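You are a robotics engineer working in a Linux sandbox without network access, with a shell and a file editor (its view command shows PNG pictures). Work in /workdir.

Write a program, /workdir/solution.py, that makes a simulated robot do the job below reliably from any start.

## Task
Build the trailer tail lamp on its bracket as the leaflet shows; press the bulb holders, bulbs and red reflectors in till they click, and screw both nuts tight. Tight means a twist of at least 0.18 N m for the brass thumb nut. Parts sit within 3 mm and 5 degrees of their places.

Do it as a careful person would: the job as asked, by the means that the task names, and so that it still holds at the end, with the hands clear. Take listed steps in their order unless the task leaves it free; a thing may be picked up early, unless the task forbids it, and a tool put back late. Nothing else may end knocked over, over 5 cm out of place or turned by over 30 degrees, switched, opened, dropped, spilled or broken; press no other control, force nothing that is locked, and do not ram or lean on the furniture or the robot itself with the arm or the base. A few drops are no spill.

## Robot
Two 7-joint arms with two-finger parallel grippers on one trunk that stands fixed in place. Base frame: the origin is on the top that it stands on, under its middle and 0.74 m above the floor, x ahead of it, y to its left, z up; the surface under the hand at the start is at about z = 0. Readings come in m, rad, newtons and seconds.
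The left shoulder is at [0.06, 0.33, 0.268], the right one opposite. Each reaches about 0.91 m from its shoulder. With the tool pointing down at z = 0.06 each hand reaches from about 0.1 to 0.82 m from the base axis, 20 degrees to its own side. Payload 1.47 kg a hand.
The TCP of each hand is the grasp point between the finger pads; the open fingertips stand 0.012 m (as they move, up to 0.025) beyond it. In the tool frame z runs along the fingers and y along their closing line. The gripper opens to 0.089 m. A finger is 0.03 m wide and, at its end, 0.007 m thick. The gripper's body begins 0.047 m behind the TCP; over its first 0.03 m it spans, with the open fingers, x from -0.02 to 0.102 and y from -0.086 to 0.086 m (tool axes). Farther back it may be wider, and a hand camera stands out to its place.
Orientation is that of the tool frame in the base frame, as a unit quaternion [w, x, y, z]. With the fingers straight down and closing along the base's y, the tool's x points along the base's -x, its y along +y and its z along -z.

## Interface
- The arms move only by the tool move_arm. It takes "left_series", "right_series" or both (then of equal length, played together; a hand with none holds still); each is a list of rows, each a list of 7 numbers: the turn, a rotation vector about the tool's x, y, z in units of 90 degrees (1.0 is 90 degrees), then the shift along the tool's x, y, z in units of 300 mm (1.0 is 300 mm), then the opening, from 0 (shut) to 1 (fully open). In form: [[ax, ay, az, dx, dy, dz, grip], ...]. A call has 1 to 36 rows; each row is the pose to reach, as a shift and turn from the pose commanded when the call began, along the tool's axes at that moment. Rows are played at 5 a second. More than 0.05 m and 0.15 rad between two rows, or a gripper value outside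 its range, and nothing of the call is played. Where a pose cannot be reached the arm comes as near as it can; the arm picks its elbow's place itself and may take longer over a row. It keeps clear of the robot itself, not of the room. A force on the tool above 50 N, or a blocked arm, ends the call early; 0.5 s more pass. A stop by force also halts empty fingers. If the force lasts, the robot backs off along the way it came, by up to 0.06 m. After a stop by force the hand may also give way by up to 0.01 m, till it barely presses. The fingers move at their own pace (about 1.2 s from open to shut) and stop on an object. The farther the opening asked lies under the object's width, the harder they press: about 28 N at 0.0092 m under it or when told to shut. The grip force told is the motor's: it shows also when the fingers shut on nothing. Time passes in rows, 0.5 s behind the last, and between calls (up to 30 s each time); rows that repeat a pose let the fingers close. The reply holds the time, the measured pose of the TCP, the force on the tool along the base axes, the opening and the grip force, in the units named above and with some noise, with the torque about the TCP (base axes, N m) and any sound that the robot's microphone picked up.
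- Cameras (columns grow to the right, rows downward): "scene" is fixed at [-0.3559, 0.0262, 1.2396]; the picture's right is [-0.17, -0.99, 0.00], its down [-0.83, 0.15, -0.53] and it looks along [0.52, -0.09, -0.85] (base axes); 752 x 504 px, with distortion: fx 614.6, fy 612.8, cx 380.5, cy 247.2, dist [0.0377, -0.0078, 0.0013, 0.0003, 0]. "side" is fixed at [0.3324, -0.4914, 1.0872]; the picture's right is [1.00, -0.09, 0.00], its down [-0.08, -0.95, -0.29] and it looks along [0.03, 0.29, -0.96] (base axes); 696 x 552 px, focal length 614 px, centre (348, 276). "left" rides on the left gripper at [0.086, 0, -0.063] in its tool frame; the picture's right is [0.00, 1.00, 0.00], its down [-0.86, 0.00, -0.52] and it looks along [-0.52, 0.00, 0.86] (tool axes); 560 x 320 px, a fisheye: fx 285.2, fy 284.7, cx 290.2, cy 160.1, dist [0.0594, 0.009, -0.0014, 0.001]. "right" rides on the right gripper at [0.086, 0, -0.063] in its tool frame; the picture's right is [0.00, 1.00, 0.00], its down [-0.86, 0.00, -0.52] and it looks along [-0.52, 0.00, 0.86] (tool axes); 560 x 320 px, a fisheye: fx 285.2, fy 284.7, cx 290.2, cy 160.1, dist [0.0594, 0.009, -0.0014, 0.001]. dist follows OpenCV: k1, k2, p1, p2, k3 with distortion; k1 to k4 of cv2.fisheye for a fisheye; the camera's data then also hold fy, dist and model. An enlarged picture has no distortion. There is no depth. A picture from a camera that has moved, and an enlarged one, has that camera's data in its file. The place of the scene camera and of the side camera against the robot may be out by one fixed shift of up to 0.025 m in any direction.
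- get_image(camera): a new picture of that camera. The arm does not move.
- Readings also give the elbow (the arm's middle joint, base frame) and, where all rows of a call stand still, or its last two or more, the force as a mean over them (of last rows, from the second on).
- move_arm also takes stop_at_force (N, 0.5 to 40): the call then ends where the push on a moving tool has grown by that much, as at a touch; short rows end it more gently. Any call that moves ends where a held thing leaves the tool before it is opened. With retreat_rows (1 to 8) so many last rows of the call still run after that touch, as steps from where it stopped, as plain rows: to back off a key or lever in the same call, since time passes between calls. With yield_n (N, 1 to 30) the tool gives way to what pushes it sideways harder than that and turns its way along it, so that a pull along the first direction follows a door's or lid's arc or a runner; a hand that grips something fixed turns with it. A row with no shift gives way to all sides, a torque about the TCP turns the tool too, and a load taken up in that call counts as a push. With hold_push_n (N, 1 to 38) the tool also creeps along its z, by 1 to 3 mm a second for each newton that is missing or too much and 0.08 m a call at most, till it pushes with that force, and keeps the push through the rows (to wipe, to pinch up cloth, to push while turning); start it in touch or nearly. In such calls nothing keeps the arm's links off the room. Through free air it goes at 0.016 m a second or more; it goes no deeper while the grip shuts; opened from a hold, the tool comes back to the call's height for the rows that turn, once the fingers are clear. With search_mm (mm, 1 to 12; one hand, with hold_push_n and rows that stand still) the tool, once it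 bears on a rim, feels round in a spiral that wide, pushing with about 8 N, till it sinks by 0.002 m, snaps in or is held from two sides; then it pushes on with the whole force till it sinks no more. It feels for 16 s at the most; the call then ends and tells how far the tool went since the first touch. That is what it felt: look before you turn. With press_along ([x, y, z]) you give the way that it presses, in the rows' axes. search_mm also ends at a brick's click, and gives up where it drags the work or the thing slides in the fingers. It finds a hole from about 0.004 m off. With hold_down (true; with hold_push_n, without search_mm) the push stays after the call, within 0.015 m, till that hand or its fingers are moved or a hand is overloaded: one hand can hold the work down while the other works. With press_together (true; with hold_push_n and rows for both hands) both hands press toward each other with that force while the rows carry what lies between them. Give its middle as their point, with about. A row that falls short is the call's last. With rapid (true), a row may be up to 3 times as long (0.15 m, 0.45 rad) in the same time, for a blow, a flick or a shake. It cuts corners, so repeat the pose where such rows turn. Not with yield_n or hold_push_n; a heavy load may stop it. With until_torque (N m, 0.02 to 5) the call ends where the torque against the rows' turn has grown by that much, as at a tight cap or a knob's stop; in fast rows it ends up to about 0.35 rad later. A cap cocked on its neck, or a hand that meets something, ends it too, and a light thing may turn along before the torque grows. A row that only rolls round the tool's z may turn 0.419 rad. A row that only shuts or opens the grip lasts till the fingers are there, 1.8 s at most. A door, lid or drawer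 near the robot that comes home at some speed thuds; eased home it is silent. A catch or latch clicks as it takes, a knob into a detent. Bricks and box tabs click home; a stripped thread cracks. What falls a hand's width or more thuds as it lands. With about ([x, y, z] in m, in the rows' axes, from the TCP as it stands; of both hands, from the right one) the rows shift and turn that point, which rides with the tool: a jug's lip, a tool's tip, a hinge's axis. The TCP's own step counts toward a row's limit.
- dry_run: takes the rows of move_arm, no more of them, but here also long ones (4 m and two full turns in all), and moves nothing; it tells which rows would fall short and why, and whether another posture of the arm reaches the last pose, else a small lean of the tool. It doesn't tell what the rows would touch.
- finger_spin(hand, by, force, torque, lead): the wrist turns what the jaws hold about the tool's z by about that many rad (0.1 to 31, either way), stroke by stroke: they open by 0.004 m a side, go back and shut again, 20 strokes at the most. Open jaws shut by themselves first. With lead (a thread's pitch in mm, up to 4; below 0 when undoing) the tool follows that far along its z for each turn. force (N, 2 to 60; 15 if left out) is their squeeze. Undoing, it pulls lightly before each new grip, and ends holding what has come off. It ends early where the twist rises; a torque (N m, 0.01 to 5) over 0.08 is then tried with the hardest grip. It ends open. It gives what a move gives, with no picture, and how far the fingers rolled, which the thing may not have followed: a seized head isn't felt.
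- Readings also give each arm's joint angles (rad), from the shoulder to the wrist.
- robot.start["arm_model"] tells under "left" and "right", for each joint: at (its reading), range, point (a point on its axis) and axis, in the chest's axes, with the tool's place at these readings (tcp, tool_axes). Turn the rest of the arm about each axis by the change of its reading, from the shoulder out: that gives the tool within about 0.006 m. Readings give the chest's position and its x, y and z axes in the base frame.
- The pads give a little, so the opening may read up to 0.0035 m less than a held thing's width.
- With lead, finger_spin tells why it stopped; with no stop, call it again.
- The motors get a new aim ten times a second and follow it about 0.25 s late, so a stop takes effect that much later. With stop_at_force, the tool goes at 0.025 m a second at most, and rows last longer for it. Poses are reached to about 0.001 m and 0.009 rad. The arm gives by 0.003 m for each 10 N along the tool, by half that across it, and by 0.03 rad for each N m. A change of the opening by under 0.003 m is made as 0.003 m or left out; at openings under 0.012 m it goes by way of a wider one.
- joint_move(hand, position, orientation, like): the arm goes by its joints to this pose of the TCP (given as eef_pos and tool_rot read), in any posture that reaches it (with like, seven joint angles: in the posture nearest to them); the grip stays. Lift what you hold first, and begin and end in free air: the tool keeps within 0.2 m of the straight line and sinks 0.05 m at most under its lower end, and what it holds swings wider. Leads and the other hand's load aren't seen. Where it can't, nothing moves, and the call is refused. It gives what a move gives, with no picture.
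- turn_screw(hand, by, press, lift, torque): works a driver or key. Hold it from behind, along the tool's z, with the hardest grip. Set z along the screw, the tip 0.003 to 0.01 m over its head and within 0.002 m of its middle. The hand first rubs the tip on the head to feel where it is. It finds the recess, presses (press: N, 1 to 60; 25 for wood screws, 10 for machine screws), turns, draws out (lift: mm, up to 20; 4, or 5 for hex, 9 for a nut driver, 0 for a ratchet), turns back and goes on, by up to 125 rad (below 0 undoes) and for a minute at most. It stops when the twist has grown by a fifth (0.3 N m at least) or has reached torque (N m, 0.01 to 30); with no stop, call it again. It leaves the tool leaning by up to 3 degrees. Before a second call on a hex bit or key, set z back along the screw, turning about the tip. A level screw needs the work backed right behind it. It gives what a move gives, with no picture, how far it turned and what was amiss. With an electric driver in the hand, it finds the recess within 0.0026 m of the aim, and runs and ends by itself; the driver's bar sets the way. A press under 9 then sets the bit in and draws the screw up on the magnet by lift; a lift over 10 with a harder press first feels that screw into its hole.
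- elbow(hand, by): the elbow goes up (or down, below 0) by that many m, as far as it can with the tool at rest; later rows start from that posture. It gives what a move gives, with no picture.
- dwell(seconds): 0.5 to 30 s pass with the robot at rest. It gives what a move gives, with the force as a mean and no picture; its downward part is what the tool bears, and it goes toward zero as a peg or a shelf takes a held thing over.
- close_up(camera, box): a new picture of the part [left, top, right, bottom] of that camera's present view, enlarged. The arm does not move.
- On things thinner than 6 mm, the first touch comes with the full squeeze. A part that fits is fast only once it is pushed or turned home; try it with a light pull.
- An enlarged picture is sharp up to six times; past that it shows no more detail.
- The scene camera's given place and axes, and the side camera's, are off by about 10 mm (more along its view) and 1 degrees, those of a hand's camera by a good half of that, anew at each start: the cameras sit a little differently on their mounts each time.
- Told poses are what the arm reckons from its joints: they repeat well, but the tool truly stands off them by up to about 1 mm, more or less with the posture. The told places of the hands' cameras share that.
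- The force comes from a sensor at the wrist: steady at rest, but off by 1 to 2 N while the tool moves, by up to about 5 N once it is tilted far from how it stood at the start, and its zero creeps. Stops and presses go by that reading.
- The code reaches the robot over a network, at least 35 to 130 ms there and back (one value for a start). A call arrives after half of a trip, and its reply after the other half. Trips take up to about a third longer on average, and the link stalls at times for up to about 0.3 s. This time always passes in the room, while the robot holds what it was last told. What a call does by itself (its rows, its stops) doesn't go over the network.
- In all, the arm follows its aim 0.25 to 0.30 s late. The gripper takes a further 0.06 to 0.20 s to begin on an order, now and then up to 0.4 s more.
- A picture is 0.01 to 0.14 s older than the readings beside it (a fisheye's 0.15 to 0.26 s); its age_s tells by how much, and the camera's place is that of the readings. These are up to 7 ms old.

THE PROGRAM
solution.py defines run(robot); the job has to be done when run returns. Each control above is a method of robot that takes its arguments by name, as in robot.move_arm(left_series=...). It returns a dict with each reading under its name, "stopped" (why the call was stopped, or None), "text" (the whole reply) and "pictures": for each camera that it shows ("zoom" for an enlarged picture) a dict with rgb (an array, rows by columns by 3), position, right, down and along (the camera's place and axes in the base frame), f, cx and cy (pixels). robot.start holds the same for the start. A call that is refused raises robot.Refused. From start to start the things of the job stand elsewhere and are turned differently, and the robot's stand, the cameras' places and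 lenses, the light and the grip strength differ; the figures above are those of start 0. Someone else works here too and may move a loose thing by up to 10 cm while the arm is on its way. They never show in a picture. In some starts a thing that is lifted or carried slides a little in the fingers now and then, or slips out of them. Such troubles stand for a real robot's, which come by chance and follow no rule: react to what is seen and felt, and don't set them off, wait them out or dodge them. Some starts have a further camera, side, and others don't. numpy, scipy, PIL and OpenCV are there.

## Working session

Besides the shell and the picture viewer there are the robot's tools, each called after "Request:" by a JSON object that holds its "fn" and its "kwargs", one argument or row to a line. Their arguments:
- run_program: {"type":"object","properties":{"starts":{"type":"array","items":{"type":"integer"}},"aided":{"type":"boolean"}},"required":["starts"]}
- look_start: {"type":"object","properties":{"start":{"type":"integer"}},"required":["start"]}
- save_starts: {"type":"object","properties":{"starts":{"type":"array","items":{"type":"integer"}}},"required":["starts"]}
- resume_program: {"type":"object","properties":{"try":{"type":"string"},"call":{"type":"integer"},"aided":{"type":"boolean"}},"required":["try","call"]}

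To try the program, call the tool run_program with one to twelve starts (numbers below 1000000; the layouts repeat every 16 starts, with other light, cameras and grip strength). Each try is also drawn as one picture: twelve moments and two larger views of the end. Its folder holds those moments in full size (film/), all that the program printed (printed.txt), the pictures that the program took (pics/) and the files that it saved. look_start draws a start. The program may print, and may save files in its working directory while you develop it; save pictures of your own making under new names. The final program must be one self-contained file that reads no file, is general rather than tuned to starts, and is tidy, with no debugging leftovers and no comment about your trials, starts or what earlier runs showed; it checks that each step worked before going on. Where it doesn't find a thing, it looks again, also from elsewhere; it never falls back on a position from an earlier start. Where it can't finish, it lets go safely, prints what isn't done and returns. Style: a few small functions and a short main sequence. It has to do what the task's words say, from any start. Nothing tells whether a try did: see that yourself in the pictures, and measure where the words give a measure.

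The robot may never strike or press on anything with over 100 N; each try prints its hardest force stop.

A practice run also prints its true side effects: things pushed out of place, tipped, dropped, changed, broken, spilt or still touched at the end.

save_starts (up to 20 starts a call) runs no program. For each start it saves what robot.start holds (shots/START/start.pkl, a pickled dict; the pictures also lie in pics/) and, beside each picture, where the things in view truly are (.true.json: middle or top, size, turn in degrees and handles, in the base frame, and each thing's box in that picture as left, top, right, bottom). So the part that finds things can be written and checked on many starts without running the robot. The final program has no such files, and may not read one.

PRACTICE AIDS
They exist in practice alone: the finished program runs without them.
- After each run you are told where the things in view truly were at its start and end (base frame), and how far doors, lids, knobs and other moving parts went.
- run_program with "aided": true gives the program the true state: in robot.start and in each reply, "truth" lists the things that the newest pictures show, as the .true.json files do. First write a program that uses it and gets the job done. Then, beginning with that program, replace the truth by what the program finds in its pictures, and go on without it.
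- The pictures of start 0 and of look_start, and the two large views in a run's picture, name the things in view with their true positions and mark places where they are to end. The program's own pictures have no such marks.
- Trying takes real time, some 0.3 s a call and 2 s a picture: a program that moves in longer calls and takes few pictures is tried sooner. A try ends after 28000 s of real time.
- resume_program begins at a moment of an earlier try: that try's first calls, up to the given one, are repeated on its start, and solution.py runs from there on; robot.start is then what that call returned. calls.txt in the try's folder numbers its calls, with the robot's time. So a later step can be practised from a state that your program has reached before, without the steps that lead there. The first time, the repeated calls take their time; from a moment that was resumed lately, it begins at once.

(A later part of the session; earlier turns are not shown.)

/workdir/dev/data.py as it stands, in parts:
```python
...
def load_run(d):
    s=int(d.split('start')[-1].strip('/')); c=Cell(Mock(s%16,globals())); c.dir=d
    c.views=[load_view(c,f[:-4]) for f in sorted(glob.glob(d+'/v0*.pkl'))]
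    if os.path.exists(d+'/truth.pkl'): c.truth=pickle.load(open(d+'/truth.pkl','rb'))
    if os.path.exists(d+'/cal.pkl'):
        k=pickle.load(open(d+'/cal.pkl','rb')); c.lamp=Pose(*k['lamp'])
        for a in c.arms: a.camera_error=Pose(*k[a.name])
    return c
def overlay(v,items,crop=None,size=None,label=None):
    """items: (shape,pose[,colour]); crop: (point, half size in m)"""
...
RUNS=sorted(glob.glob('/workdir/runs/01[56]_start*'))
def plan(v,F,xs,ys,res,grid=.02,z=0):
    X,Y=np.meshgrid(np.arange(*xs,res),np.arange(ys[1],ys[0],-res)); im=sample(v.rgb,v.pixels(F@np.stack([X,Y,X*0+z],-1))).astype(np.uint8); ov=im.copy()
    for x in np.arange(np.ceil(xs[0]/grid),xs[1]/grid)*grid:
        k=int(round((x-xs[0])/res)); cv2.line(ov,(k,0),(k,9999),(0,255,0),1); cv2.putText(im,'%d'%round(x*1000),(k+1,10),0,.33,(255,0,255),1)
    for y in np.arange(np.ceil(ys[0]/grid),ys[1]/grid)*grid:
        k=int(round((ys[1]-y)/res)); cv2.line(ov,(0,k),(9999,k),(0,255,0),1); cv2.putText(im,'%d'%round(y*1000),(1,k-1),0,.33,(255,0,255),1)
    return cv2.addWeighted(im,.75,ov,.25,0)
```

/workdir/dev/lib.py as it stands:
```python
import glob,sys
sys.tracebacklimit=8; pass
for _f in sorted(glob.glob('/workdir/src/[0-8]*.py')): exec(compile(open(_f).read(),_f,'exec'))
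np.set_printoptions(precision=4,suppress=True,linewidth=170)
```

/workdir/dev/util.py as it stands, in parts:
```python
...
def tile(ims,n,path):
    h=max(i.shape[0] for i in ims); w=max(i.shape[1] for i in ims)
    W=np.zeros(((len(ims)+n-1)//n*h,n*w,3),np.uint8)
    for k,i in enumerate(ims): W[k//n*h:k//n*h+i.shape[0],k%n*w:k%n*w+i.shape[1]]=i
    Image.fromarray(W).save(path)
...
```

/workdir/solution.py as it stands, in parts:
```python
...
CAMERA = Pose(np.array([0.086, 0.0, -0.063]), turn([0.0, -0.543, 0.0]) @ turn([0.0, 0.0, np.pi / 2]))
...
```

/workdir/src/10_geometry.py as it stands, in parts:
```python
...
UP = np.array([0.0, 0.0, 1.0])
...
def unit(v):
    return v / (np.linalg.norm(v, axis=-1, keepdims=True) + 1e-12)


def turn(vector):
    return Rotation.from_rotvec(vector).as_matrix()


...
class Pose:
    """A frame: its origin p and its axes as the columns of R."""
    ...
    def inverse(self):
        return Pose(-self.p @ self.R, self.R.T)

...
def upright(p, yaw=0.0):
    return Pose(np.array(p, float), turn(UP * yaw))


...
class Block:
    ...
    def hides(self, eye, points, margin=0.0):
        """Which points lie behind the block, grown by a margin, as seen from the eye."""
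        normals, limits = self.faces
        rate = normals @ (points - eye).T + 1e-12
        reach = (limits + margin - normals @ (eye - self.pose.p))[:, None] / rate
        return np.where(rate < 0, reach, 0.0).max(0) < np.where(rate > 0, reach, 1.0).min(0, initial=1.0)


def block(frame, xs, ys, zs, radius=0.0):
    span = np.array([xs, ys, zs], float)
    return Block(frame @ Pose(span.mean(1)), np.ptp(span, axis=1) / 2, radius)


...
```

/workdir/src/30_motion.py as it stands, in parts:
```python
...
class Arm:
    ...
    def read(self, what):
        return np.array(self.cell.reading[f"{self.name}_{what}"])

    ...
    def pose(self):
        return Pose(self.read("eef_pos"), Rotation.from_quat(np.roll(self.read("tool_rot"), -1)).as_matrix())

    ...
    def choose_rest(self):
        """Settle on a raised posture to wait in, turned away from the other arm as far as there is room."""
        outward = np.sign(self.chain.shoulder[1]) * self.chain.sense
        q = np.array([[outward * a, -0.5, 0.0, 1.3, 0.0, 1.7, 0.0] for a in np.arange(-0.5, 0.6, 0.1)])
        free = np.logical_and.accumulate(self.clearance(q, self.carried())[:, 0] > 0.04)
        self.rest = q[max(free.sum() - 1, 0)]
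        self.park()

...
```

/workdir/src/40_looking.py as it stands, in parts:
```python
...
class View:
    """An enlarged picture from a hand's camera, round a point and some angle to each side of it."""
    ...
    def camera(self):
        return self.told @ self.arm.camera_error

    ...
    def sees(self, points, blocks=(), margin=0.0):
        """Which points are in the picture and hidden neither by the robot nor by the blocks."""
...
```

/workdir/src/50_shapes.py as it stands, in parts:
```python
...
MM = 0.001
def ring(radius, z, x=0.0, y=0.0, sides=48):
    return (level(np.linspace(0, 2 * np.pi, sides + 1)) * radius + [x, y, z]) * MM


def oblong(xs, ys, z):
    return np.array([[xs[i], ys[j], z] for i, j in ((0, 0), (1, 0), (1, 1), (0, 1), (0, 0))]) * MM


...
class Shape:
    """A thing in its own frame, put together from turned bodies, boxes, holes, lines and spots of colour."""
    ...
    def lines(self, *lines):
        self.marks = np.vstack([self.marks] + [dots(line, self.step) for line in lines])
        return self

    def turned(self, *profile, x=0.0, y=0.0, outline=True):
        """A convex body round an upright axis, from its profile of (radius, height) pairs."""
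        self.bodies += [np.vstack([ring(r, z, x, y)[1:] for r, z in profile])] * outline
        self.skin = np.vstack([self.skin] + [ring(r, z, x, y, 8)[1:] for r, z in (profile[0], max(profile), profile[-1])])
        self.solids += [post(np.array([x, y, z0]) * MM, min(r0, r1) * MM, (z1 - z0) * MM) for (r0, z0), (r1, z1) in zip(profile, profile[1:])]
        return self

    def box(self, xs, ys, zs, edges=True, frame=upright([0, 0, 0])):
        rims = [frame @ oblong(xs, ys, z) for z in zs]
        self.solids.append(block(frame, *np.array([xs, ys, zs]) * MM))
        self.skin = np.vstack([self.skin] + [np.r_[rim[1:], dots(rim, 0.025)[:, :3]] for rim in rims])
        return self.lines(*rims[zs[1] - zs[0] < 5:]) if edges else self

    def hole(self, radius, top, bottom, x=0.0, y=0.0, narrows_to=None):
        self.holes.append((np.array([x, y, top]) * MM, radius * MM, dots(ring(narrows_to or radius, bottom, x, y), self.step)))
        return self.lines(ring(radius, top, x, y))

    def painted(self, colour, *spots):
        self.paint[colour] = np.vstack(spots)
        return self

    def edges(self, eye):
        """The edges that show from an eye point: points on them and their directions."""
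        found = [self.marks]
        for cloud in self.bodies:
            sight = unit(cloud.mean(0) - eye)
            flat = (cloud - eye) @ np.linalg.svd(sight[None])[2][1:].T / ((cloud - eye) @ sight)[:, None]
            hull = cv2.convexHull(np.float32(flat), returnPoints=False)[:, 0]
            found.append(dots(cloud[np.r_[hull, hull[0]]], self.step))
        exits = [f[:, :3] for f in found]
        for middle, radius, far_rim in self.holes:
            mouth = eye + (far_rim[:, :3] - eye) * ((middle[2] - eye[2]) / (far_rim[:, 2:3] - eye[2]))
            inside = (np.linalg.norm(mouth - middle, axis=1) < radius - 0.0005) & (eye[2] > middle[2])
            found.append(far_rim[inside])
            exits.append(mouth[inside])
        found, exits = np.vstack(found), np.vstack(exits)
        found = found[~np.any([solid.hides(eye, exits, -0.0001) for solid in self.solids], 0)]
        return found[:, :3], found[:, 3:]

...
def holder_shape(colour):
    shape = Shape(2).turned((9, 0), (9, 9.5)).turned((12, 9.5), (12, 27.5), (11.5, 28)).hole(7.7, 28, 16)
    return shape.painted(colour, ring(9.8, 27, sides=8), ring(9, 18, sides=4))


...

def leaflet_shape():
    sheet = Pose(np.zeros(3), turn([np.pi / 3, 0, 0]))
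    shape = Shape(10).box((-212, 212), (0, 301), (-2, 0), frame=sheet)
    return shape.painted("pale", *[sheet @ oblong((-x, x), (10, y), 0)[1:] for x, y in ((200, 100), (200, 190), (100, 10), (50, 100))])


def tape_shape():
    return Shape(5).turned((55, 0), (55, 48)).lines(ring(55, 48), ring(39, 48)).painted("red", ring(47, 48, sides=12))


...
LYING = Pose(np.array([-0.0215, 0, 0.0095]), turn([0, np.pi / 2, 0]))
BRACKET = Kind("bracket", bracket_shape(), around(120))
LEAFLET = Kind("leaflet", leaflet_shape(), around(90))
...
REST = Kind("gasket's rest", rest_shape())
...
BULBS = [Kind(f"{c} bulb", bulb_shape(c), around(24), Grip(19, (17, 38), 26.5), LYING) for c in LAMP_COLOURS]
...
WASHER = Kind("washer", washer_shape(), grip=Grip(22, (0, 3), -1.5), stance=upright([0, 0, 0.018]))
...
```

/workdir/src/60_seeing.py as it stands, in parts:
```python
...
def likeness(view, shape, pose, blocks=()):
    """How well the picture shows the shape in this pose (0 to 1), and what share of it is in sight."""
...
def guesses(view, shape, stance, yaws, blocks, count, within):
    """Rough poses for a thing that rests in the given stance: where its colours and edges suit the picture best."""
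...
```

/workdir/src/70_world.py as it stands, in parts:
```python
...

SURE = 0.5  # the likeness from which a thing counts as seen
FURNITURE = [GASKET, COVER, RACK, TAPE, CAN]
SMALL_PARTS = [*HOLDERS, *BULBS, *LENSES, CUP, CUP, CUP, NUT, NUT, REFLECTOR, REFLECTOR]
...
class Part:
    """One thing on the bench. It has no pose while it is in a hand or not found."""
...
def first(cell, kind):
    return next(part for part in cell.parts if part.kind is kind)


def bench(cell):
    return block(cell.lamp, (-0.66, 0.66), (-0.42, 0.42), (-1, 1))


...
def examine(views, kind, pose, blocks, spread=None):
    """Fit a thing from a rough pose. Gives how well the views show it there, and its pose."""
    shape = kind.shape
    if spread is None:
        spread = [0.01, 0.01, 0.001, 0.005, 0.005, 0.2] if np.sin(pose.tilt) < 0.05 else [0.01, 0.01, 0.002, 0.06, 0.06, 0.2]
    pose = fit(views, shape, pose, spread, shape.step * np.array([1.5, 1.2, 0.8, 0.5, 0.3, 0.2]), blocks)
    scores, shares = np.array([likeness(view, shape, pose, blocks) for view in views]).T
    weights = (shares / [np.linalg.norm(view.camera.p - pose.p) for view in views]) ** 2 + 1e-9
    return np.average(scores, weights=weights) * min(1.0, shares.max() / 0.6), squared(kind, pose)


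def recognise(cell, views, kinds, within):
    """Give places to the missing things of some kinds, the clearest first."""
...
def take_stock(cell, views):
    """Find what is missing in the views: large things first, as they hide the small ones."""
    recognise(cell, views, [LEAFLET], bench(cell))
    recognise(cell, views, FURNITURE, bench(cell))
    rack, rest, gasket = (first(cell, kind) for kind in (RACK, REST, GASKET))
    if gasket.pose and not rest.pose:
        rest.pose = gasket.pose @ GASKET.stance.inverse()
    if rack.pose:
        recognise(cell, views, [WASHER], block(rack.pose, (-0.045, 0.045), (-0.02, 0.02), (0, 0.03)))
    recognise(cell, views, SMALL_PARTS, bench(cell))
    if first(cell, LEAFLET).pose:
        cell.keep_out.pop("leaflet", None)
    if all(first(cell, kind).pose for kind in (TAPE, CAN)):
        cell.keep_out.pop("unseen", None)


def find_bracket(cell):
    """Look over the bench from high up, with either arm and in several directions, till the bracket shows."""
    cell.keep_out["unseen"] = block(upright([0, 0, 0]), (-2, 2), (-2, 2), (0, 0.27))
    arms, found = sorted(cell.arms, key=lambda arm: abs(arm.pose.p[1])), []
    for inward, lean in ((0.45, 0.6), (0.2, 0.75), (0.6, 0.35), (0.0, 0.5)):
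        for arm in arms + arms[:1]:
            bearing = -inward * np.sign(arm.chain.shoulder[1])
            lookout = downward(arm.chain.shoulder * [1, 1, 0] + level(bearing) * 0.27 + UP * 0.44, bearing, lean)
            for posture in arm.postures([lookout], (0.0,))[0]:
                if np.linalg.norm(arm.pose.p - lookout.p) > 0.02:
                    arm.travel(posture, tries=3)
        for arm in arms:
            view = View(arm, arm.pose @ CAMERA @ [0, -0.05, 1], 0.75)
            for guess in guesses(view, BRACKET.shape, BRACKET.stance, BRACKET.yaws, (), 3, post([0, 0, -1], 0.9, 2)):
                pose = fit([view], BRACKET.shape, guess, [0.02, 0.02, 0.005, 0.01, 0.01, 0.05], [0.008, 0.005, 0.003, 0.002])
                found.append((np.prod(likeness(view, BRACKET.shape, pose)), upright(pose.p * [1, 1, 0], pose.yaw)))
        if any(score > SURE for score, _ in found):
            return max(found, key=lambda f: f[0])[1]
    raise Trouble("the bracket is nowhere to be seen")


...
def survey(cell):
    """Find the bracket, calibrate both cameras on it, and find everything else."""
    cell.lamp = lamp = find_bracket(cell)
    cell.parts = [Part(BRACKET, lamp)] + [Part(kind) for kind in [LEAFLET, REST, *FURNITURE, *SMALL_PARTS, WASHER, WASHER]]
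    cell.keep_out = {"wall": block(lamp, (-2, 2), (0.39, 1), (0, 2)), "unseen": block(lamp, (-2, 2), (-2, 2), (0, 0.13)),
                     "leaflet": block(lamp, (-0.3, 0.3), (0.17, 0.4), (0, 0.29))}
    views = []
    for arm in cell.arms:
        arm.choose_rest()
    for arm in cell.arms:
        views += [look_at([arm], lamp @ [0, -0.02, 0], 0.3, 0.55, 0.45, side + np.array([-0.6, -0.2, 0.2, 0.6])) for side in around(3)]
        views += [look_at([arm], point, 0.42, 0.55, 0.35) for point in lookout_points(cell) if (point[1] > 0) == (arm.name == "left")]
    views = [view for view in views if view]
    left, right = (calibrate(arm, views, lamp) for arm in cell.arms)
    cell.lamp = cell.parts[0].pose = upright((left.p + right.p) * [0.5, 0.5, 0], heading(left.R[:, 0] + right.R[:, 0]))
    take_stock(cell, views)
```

```bash
cd /workdir/src; cat > /workdir/dev/ed.py <<'E'
def sub(p,*pairs):
    p='/workdir/src/'+p if not p.startswith('/') else p; s=open(p).read()
    for a,b in pairs:
        assert s.count(a)==1,(p,a,s.count(a)); s=s.replace(a,b)
    open(p,'w').write(s)
def between(p,a,b,new):
    p='/workdir/src/'+p; s=open(p).read(); i=s.index(a); j=s.index(b,i) if b else len(s); open(p,'w').write(s[:i]+new+s[j:])
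E
cd ../dev; python3 - <<'E'
from ed import *
between('50_shapes.py','def holder_shape','def rack_shape','''def holder_shape(colour):
    shape = Shape(2).turned((8, 0), (8, 11.3)).turned((12, 11.3), (12, 27.5), (11.5, 28)).hole(7.8, 28, 16.2)
    return shape.painted(colour, ring(9.8, 27, sides=8), ring(9, 18, sides=4))


def cup_shape():
    shape = Shape(3).turned((25.5, 0), (25.5, 26), outline=False).lines(ring(25.6, 26)).hole(23.2, 26, 2.8, narrows_to=12.4)
    return shape.painted("busy", ring(23, 26, sides=8))


def lens_shape(colour):
    shape = Shape(3.5).turned((21, 0), (21, 7)).turned((25.5, 7), (25.5, 8.6))
    shape.turned((21.7, 8.6), (21.7, 26.3), (18.4, 32.8), (12.4, 37), (4, 38))
    return shape.painted(colour, ring(17, 26, sides=8), ring(8, 30, sides=3))


def bulb_shape(colour):
    shape = Shape(2).turned((6.5, 0.7), (7.2, 1.5), (7.2, 17)).turned((9.4, 17), (9.4, 37.7), (8.6, 40), (5.6, 42.3), (2, 43))
    shape.lines(*[ring(9.5, z) for z in (17, 22, 24.7, 29, 31.7)])
    return shape.painted(colour, ring(3, 38, sides=4), ring(3, 36, sides=4)).painted("plain", ring(3, 7, sides=4))


def washer_shape():
    return Shape(2).turned((11, 0), (11, 3)).hole(4.4, 3, 0).painted("white", ring(7.8, 3, sides=10))


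def nut_shape():
    return Shape(2).turned((12.8, 0), (12.8, 16)).lines(ring(12.8, 16)).hole(4, 16, 0).painted("brass", ring(8.5, 16, sides=10))


def reflector_shape():
    shape = Shape(3).turned((20, 0), (20, 12), (17, 13.6), (4, 14.2)).lines(ring(20, 9.8))
    return shape.painted("red", ring(14, 13.6, sides=8), ring(6, 14, sides=3))


''')
E
cat > t7.py <<'E'
exec(open('data.py').read()); import time,sys
from multiprocessing import Pool
def truths(k,T): return [np.array(t['centre']) for t in T if all(w in t['name'] for w in k.split()) and not(k.endswith('bulb') and 'holder' in t['name']) and k!='reflector']
_ex=examine; LOGS=[]
def examine(views,kind,pose,blocks,spread=None):
    r=_ex(views,kind,pose,blocks,spread)
    if sys._getframe(1).f_locals.get('near') is views: LOGS.append((kind,*r))
    return r
def job(d):
    c=load_run(d); t=time.time(); c.parts=[Part(BRACKET,c.lamp)]+[Part(k) for k in [LEAFLET,REST,*FURNITURE,*SMALL_PARTS,WASHER,WASHER]]
    views=c.views[2:]; take_stock(c,views); t=time.time()-t; row={}; out=[]
    for p in c.parts:
        k=p.kind; tr=truths(k.name,c.truth)
        if not p.pose: out.append(k.name+':MISSING')
        elif tr and (e:=min(np.linalg.norm(p.middle-x) for x in tr))>.004: out.append(f'{k.name}:{e*1000:.0f}')
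        tr=tr or [q.middle for q in c.parts if q.kind is k and q.pose]
        L=[(s,P@k.shape.middle) for kk,s,P in LOGS if kk is k]
        row[k.name]=(min([max([s for s,m in L if np.linalg.norm(m-x)<.008],default=0) for x in tr],default=0),max([s for s,m in L if all(np.linalg.norm(m-x)>.015 for x in tr)],default=0))
    pickle.dump([(p.kind.name,p.pose and (p.pose.p,p.pose.R)) for p in c.parts],open(d+'/stock.pkl','wb'))
    return d[-2:],round(t),out,row
if __name__=='__main__':
    cv2.setNumThreads(1); R=[]
    with Pool(2,maxtasksperchild=1) as p:
        for r in p.imap(job,RUNS[:int(sys.argv[1])]): print(*r[:3],flush=True); R.append(r[3])
    for k in R[0]: print(f'{k:13s}',' '.join(f'{int(r[k][0]*100):2d}/{int(r[k][1]*100):<2d}' for r in R))
E
sed -i 's/^SURE = 0.5 /SURE = 0.4 /' ../src/70_world.py
export OMP_NUM_THREADS=1 OPENBLAS_NUM_THREADS=1; timeout 570 python3 t7.py 14 2>&1 | tail -40
```

```text
t0 30 ['orange bulb:MISSING']
t1 33 ['orange bulb:MISSING', 'white bulb:MISSING']
34 36 []
35 36 ['orange bulb:596', 'red bulb:MISSING']
36 39 ['orange bulb:479']
37 42 ['orange bulb:MISSING']
38 34 ['red bulb:MISSING', 'white bulb:MISSING']
39 35 ['orange bulb:MISSING', 'red bulb:MISSING']
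41 38 []
43 37 []
44 38 ['red bulb:MISSING']
45 33 ['can:MISSING', 'orange bulb:366']
46 36 []
47 34 ['tape:MISSING', 'red bulb:MISSING']
bracket        0/0   0/0   0/0   0/0   0/0   0/0   0/0   0/0   0/0   0/0   0/0   0/0   0/0   0/0 
leaflet       62/61 68/66 85/74 84/84 79/79 72/58 75/67 70/67 89/72 68/68 87/82 61/58 70/68 62/62
gasket's rest  0/0   0/0   0/0   0/0   0/0   0/0   0/0   0/0   0/0   0/0   0/0   0/0   0/0   0/0 
gasket        67/42 78/57 89/54 86/50 89/53 86/53 86/57 85/53 85/50 85/47 90/54 89/52 87/50 86/53
cover         78/51 76/53 72/43 76/51 80/50 82/49 76/49 67/45 77/52 76/43 78/50 78/54 75/48 60/38
rack          51/0  68/35 75/30 71/0  74/39 73/23 75/0  69/27 60/25 71/33 72/35 67/36 76/36 70/34
tape          83/0  93/0  90/0  77/0  91/0  91/0  89/0  75/0  78/0  78/0  87/0  83/0  90/0   0/0 
can           70/34 54/0  58/31 64/33 61/16 68/39 60/9  55/26 64/0  56/0  66/34  0/15 65/0  63/38
orange holder 76/20 73/13 75/13 78/22 78/6  70/19 81/0  80/9  78/0  76/0  82/14 78/45 74/24 80/33
red holder    79/38 75/34 77/35 75/28 83/38 80/23 83/30 79/41 78/29 76/29 76/37 75/18 81/26 60/15
white holder  60/32 74/38 82/35 88/43 84/31 70/25 64/25 72/24 74/28 78/35 84/35 80/30 85/33 84/34
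orange bulb   38/36 37/16 45/39 37/51 41/46 36/18 40/32 31/36 44/34 46/29 42/35 39/44 43/42 41/35
red bulb      59/20 45/6  50/43  0/31 50/27 47/34 35/24  0/9  47/39 41/16 39/30 48/0  50/32 37/19
white bulb    54/42  0/16 51/40 41/37 53/34 43/40 37/19 46/30 53/35 52/18 50/39 51/39 46/45 45/37
orange lens   79/0  77/0  80/0  71/0  75/0  76/14 65/0  66/0  81/0  66/0  72/0  74/0  75/0  72/0 
red lens      71/32 67/38 66/33 67/24 68/33 72/0  58/26 74/25 69/29 68/26 72/26 69/26 71/35 73/0 
white lens    75/15 80/29 84/19 80/16 83/20 82/20 90/20 81/9  85/29 80/17 83/10 69/17 83/16 76/17
cup           60/31 54/33 60/37 58/35 70/44 64/45 62/43 40/25 60/42 59/44 69/43 60/29 57/38 59/15
nut           49/21 62/0  50/0  75/0  77/0  70/0  80/0  73/0  50/0  70/0  82/0  55/0  74/0  73/0 
reflector     57/35 91/30 88/29 77/29 78/41 83/32 88/36 82/28 87/27 82/31 79/24 69/28 81/37 68/30
washer        59/0  83/0  95/0  95/0  97/0  93/0  90/0  96/0  93/0  86/0  90/0  92/0  92/0  90/0 
```

```bash
cd /workdir/dev; python3 - <<'E'
from ed import *
sub('50_shapes.py',('''        found = found[~np.any([solid.hides(eye, exits, -0.0001) for solid in self.solids], 0)]
''','''        end_on = np.abs((unit(found[:, :3] - eye) * found[:, 3:]).sum(1)) > 0.85
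        found = found[~np.any([end_on] + [solid.hides(eye, exits, -0.0001) for solid in self.solids], 0)]
'''),('(7.2, 1.5), (7.2, 17)).turned((9.4, 17)','(7.2, 1.5), (7.2, 17), outline=False)\n    shape.turned((9.4, 17)'),
('''    shape.lines(*[ring(9.5, z) for z in (17, 22, 24.7, 29, 31.7)])''','''    shape.lines(ring(6.9, 1), *[ring(9.5, z) for z in (17, 22, 24.7, 29, 31.7)])'''))
sub('70_world.py',('''    scores, shares = np.array([likeness(view, shape, pose, blocks) for view in views]).T
''','''    each = [fit([view], shape, pose, [0.001] * 3 + [0.003] * 3, [0.001, 0.0005], blocks) for view in views] if views[1:] else [pose]
    scores, shares = np.array([likeness(view, shape, own, blocks) for view, own in zip(views, each)]).T
'''))
s=open('t7.py').read()
s=s.replace("    pickle.dump([(p.kind","""    ims=[]
    for k in BULBS:
        x=truths(k.name,c.truth)[0]; L=sorted([(s,P) for kk,s,P in LOGS if kk is k],key=lambda f:-f[0]); F=[(s,P) for s,P in L if np.linalg.norm(P@k.shape.middle-x)>.03][:1]; T=[(s,P) for s,P in L if np.linalg.norm(P@k.shape.middle-x)<.008][:1] or [(0,upright(x*[1,1,0])@LYING)]
        for tag,(s,P) in [('F',f) for f in F if f[0]>.4]+[('T',f) for f in T if f[0]<.5]:
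            V=sorted([v for v in views if v.sees(P@k.shape.skin).mean()>.5],key=lambda v:np.linalg.norm(v.camera.p-P.p))
            if V: ims.append(overlay(V[0],[(k.shape,P)] if s else [],(P@k.shape.middle,.045),200,f'{d[-2:]} {tag} {k.name[:3]} {s:.2f}'))
    row['ims']=ims
    pickle.dump([(p.kind""").replace("    for k in R[0]:","    tile(sum([r.pop('ims') for r in R],[])[:32],8,'/tmp/a.png')\n    for k in [k for k in R[0] if k.split()[-1] in('bulb','cup','nut','can','rack')]:")
open('t7.py','w').write(s)
E
export OMP_NUM_THREADS=1 OPENBLAS_NUM_THREADS=1; timeout 570 python3 t7.py 14 2>&1 | tail -40
```

```text
t0 28 ['washer:4']
t1 31 ['white bulb:MISSING']
34 35 []
35 36 ['orange bulb:598', 'red bulb:MISSING']
36 37 ['orange bulb:478']
37 40 []
38 34 ['orange bulb:543', 'red bulb:MISSING', 'red lens:4']
39 35 ['orange bulb:577', 'red bulb:MISSING']
41 41 []
43 39 []
44 40 []
45 36 ['can:MISSING']
46 38 []
47 37 []
rack          55/0  68/35 77/30 75/0  76/39 75/25 71/0  69/27 62/25 72/33 75/35 71/36 79/37 79/32
can           70/33 53/0  58/31 64/33 61/0  68/29 61/0  55/28 64/0  56/0  66/31  0/0  64/0  63/38
orange bulb   49/46 50/34 58/44 46/49 48/51 40/33 45/46 39/42 51/49 49/37 43/38 51/43 57/46 45/37
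red bulb      71/43 61/34 59/49  0/22 59/29 59/23 37/39  0/24 59/41 47/25 42/33 59/27 59/29 53/26
white bulb    62/28  0/33 58/43 50/30 63/36 52/39 43/20 54/27 64/38 60/23 61/33 61/48 55/37 49/21
cup           61/42 55/34 59/37 58/36 73/45 64/46 64/43 43/28 60/43 59/44 69/43 65/34 55/38 58/16
nut           52/27 79/0  53/0  78/0  84/0  81/0  89/0  75/0  52/0  75/0  83/0  58/0  77/0  81/0 
```

View /tmp/a.png

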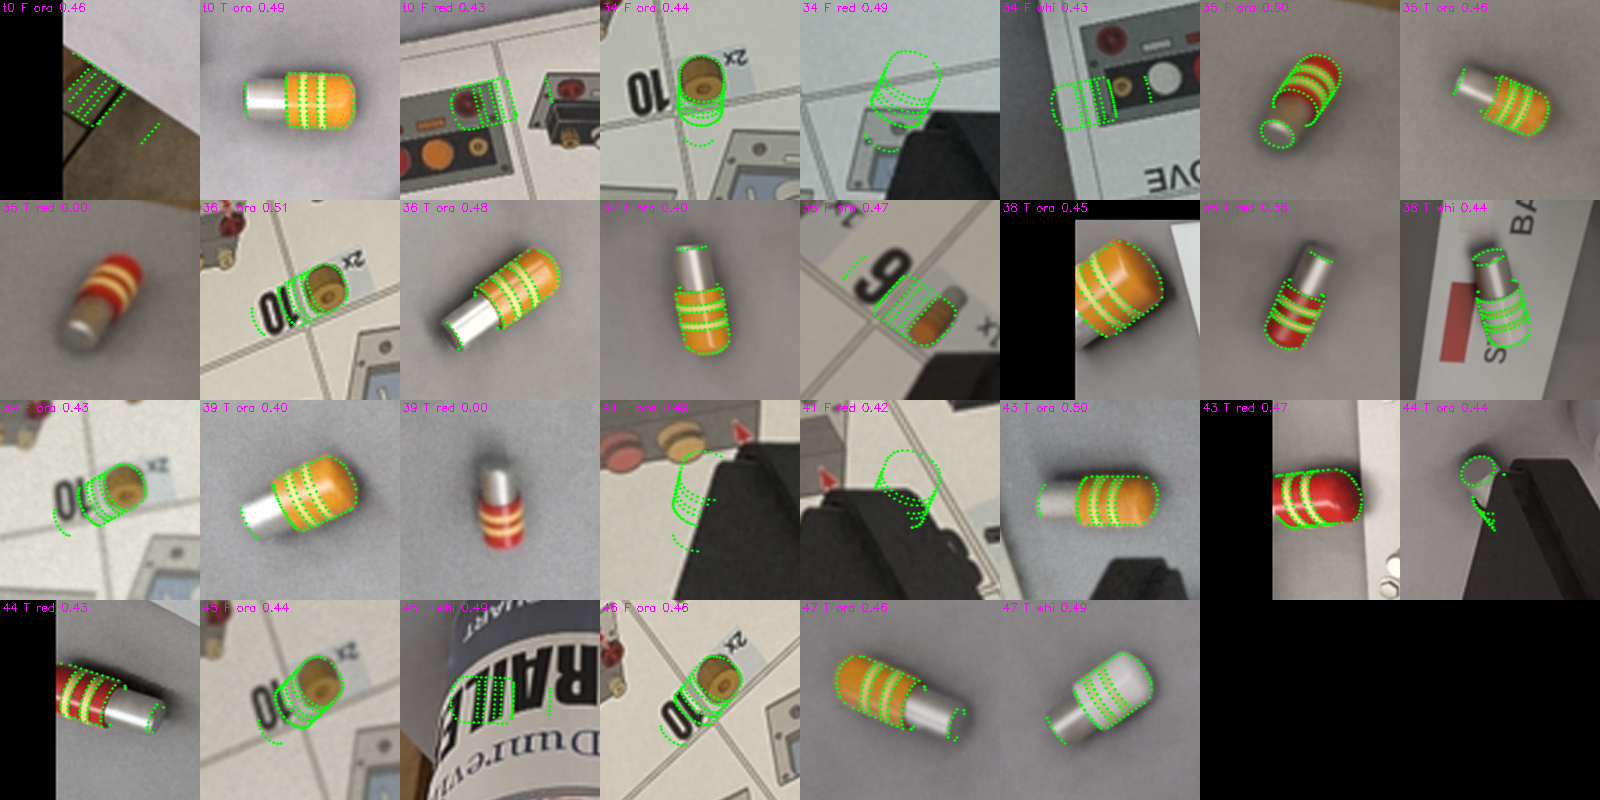

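```bash
cd /workdir/dev; export OMP_NUM_THREADS=1 OPENBLAS_NUM_THREADS=1; cat > t17.py <<'E'
exec(open('data.py').read()); ims=[]
for d in RUNS[2:6]+RUNS[7:9]:
    c=load_run(d); P=Pose(*dict(pickle.load(open(d+'/stock.pkl','rb')))['leaflet']); L=c.lamp.inverse()@P; print(d[-2:],L.p,round(L.yaw,3))
    V=sorted(c.views,key=lambda v:-v.sees(P@LEAFLET.shape.skin).mean())
    ims+=[cv2.resize(overlay(v,[(LEAFLET.shape,P,(255,0,0))]),None,fx=.7,fy=.7) for v in V[:2]]
tile(ims,4,'/tmp/a.png')
E
timeout 500 python3 t17.py 2>&1 | tail -20
```

```text
34 [-0.5012 -0.4384 -0.0005] -0.006
35 [-0.4721 -0.4301  0.    ] -0.004
36 [-0.5325 -0.4276  0.0001] 0.009
37 [ 0.2321 -0.4314 -0.0004] 0.011
39 [ 0.43   -0.4382  0.    ] -0.001
41 [-0.4314 -0.4392  0.0001] 0.002
```

View /tmp/a.png

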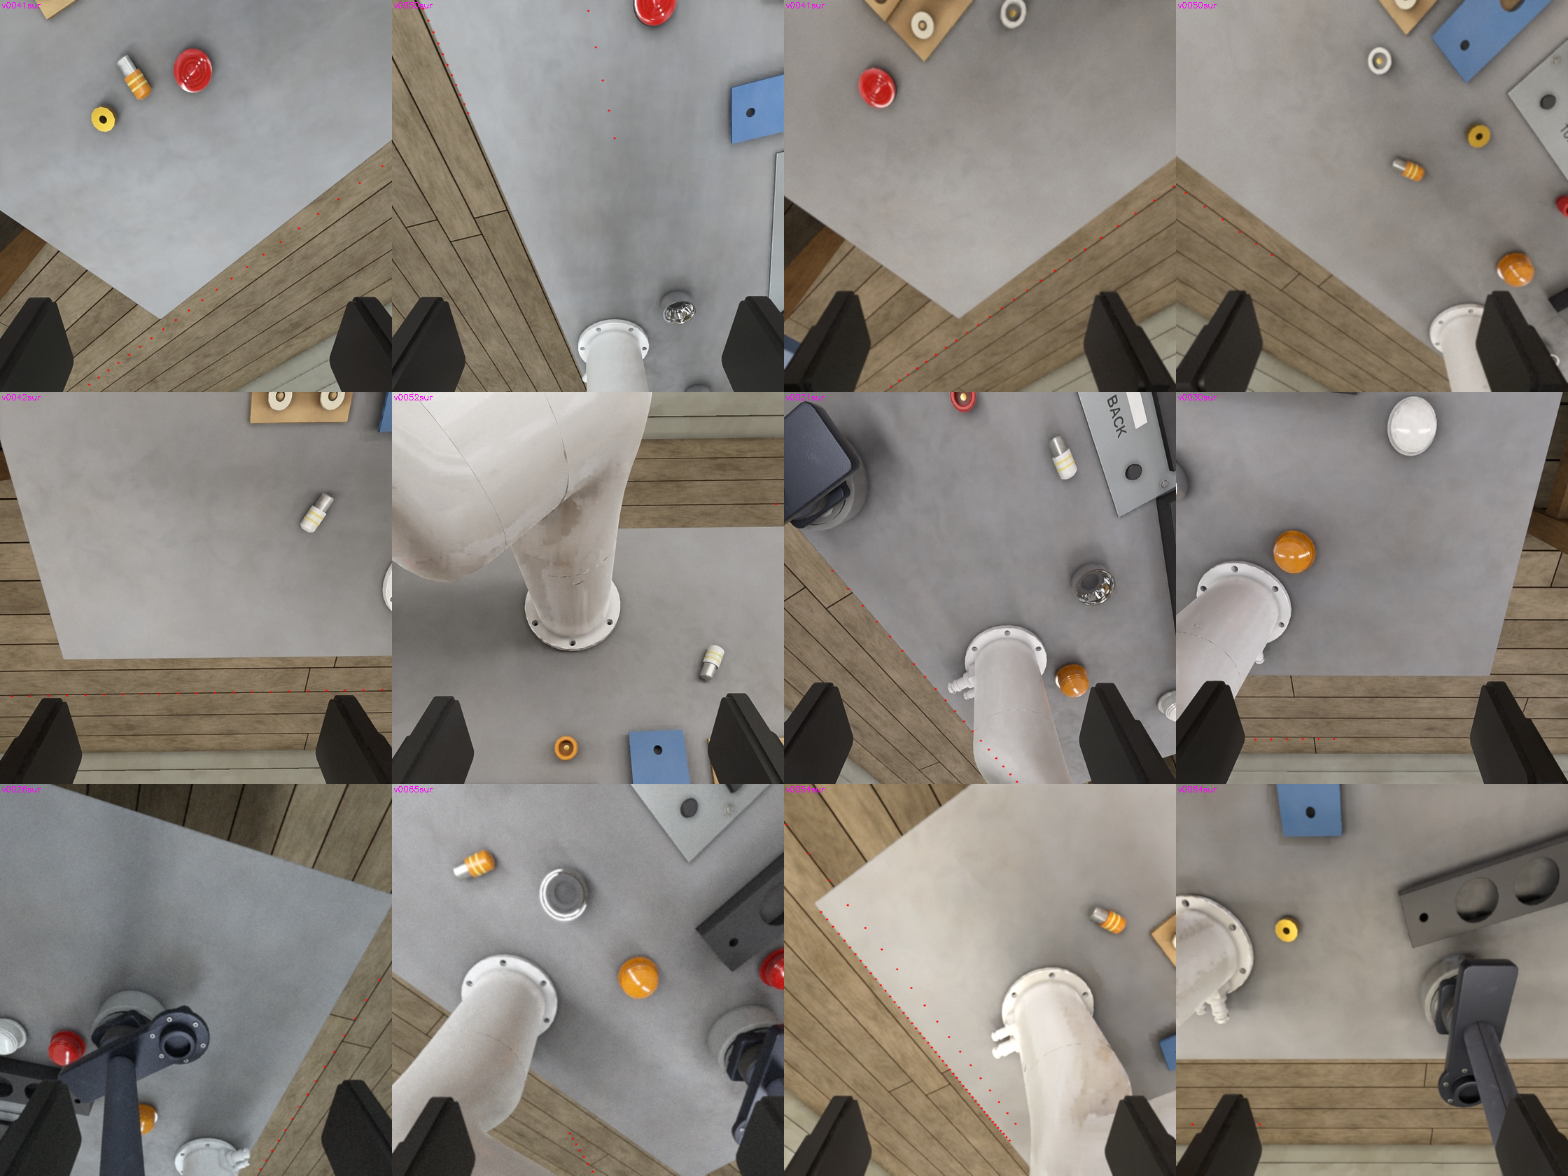

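```bash
cd /workdir/dev; export OMP_NUM_THREADS=1 OPENBLAS_NUM_THREADS=1; cat > t17.py <<'E'
exec(open('data.py').read()); ims=[]; sheet=Pose(np.zeros(3), turn([np.pi / 3, 0, 0]))
for d in RUNS[:14]:
    c=load_run(d); F=[]
    for v in c.views:
        for g in guesses(v,LEAFLET.shape,LEAFLET.stance,c.lamp.yaw+np.arange(-.6,.6,.06),(),3,block(c.lamp,(-.3,.3),(.1,.35),(-1,1))):
            s,P=examine([v],LEAFLET,g,()); sh=v.sees(P@LEAFLET.shape.marks[:,:3]).mean(); F.append((s*sh,P,v))
    if not F: continue
    s,P,v=max(F,key=lambda f:f[0]); L=c.lamp.inverse()@P; print(d[-2:],v.name,round(s,2),L.p,round(L.yaw,3))
    if s>.5: ims.append((s,plan(v,P@sheet,(-.24,.24),(-.03,.33),.0006,.04)))
tile([i for _,i in sorted(ims,key=lambda f:-f[0])[:4]],2,'/tmp/a.png')
E
timeout 500 python3 t17.py 2>&1 | tail -20
```

```text
t0 v0003out 0.72 [-0.0131  0.1856  0.0024] -0.033
t1 v0006out 0.96 [-0.0691  0.1762  0.0038] -0.031
34 v0006out 0.62 [-0.0514  0.1975  0.0022] 0.005
35 v0006out 0.67 [-0.0237  0.1871  0.0021] 0.024
36 v0006out 0.44 [0.0014 0.202  0.0003] 0.014
37 v0006out 0.63 [0.0489 0.1851 0.0005] -0.05
38 v0006out 0.9 [0.001  0.1882 0.0037] 0.056
39 v0006out 0.64 [-0.031   0.1968  0.0024] -0.007
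41 v0003out 0.65 [-0.062   0.1673  0.003 ] 0.032
43 v0006out 0.72 [0.0058 0.1851 0.0034] 0.015
44 v0006out 0.58 [-0.1013  0.18    0.0016] -0.042
45 v0003out 0.59 [-0.0028  0.1825  0.0006] 0.073
46 v0006out 0.61 [-0.0208  0.1798  0.001 ] -0.076
47 v0006out 0.68 [0.0123 0.1729 0.0019] -0.003
```

View /tmp/a.png

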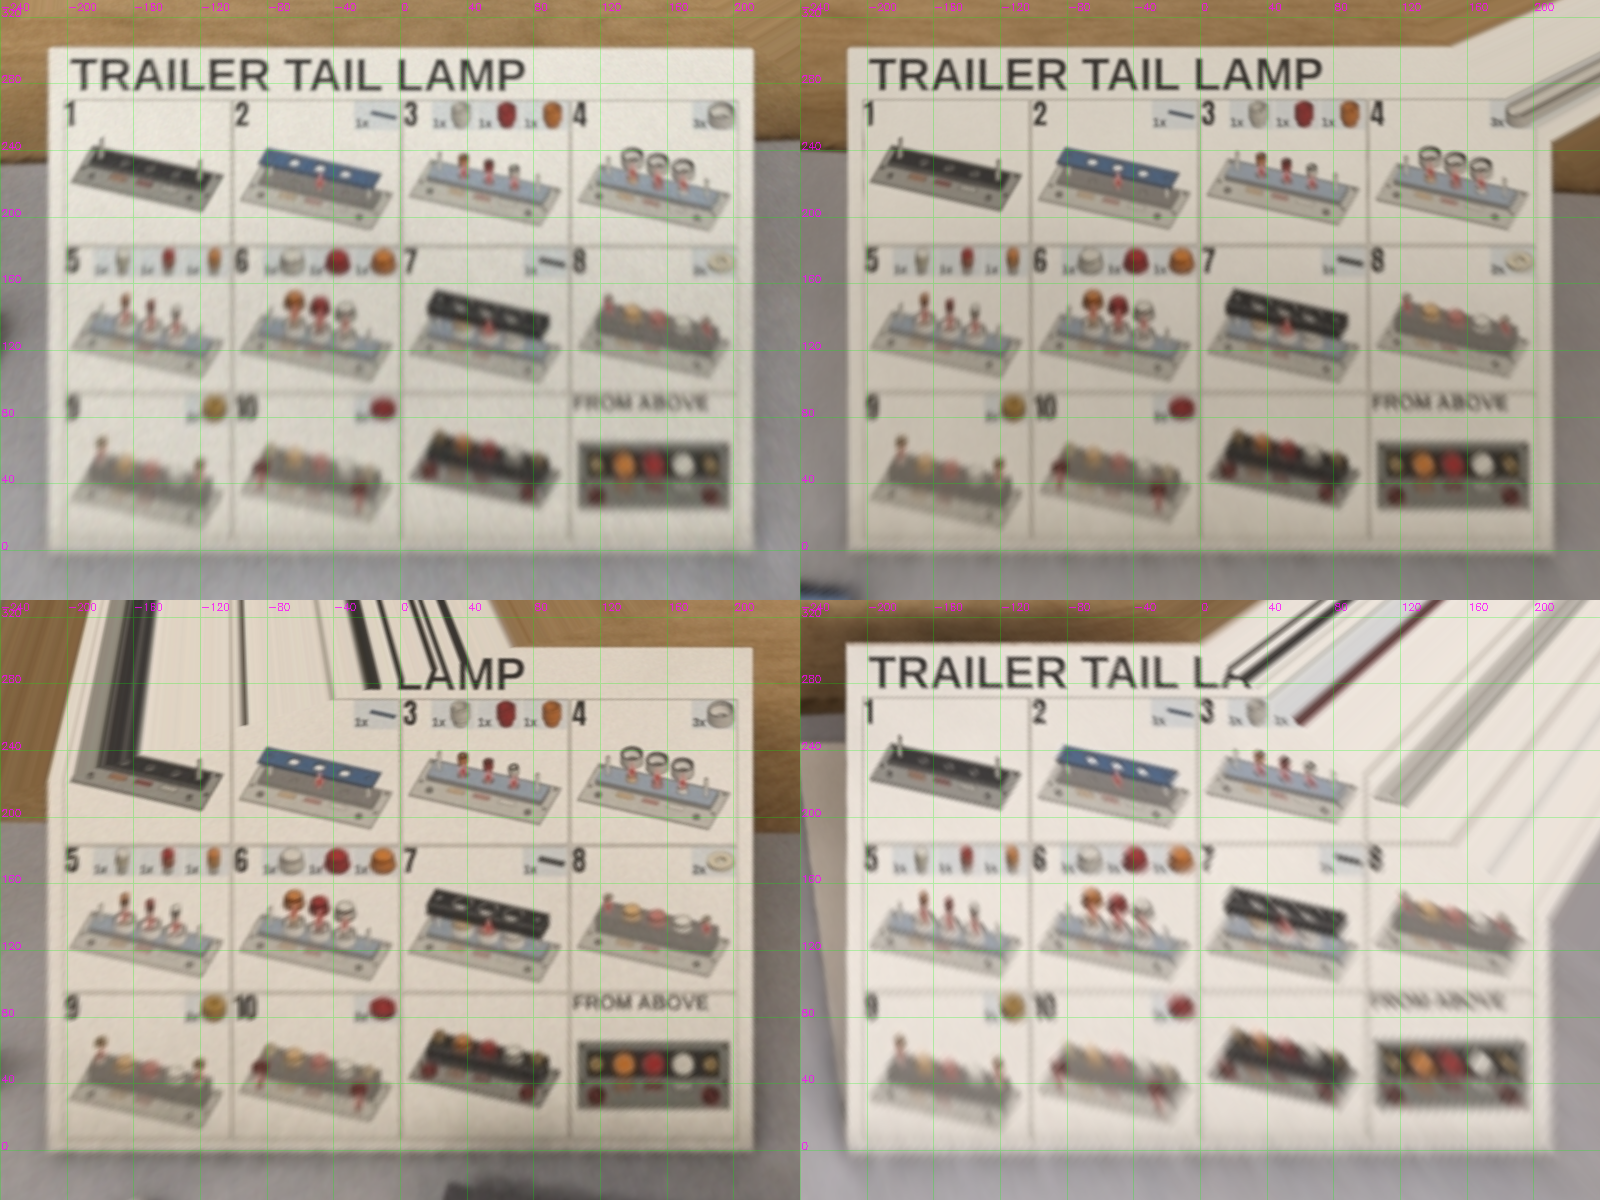

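```bash
cd /workdir/dev; python3 - <<'E'
from ed import *
between('50_shapes.py','def leaflet_shape','def tape_shape','''def leaflet_shape():
    sheet = Pose(UP * 0.003, turn([np.pi / 3, 0, 0]))
    shape = Shape(8).box((-212, 212), (0, 301), (-2, 0), frame=sheet).box((-212, 212), (0, 160), (0, 3), edges=False)
    shape.lines(*[sheet @ oblong((-x, x), (95, y), 0) for x, y in ((203, 183), (101.5, 271))], sheet @ oblong((0, 101.5), (7, 95), 0))
    shape.painted("dark", sheet @ (np.array([[52, 140, 0], [52, 55, 0], [150, 61, 0], [-152, 225, 0], [-150, 50, 0]]) * MM))
    return shape.painted("pale", *[sheet @ oblong((-x, x), (14, y), 0)[1:] for x, y in ((195, 110), (95, 195), (10, 103))])


''')
sub('50_shapes.py',('''    return shape.painted(colour, ring(3, 38, sides=4), ring(3, 36, sides=4)).painted("plain", ring(3, 7, sides=4))''',
'''    shape.painted(colour, *[np.array([[-6, y, z] for y in (-4, 0, 4)]) * MM for z in (19.5, 35, 38)])
    return shape.painted("plain", ring(3, 7, sides=4))'''))
sub('70_world.py',('''    recognise(cell, views, [LEAFLET], bench(cell))''','''    recognise(cell, views, [LEAFLET], block(cell.lamp, (-0.4, 0.4), (0.1, 0.42), (0, 0.3)))'''),
('''    arms, found = sorted(cell.arms, key=lambda arm: abs(arm.pose.p[1])), []''','''    arms, views, found = sorted(cell.arms, key=lambda arm: abs(arm.pose.p[1])), [], []'''),
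('''            view = View(arm, arm.pose @ CAMERA @ [0, -0.05, 1], 0.75)
''','''            views.append(view := View(arm, arm.pose @ CAMERA @ [0, -0.05, 1], 0.75))
'''),('''            return max(found, key=lambda f: f[0])[1]''','''            return max(found, key=lambda f: f[0])[1], views'''),
('''    cell.lamp = lamp = find_bracket(cell)
''','''    lamp, views = find_bracket(cell)
    cell.lamp = lamp
'''),('''    views = []
    for arm in cell.arms:
        arm.choose_rest()''','''    for arm in cell.arms:
        arm.choose_rest()'''))
s=open('t7.py').read().replace('views=c.views[2:]','views=c.views').replace("in('bulb','cup','nut','can','rack')","in('bulb','cup','leaflet','can')").replace("    return d[-2:],round(t),out,row","    lf=first(c,LEAFLET).pose; out.append(lf and (c.lamp.inverse()@lf.p).round(3))\n    return d[-2:],round(t),out,row")
open('t7.py','w').write(s)
E
export OMP_NUM_THREADS=1 OPENBLAS_NUM_THREADS=1; timeout 570 python3 t7.py 14 2>&1 | tail -40
```

```text
t0 39 ['washer:4', array([-0.017,  0.186,  0.001])]
t1 46 ['white bulb:MISSING', array([-0.178,  0.482, -0.   ])]
34 47 [array([-0.051,  0.197,  0.003])]
35 46 [array([-0.023,  0.187,  0.003])]
36 45 [array([0.006, 0.199, 0.003])]
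37 49 [array([0.049, 0.184, 0.002])]
38 47 ['red lens:4', array([-0.001,  0.188,  0.002])]
39 48 ['orange bulb:MISSING', 'red bulb:MISSING', array([-0.03 ,  0.197,  0.002])]
41 51 [array([-0.063,  0.167,  0.001])]
43 52 [array([0.005, 0.186, 0.002])]
44 50 [array([-0.1  ,  0.18 ,  0.003])]
45 44 [array([-0.001,  0.183,  0.001])]
46 47 [array([-0.018,  0.178,  0.002])]
47 45 ['white bulb:381', array([0.013, 0.172, 0.004])]
leaflet       74/56 82/72 75/56 68/46 76/56 74/45 69/40 60/44 77/56 73/37 72/0  72/44 84/52 64/0 
can           70/28 53/20 58/25 64/26 68/29 68/36 61/9  55/23 64/14 56/15 66/17 59/27 65/17 63/19
orange bulb   47/38 51/24 58/39 46/34 52/20 42/29 45/38 39/26 54/22 49/23 53/29 51/25 57/23 46/28
red bulb      71/24 66/19 60/35 45/31 66/29 60/21 46/39  0/24 61/31 47/14 53/35 64/21 62/34 54/24
white bulb    60/38  0/27 58/21 50/38 63/29 54/18 43/18 55/50 64/44 60/23 62/34 65/36 55/44 49/52
cup           61/33 55/34 59/41 58/36 73/49 64/46 64/43 44/28 59/43 59/44 69/43 63/39 57/38 58/31
```

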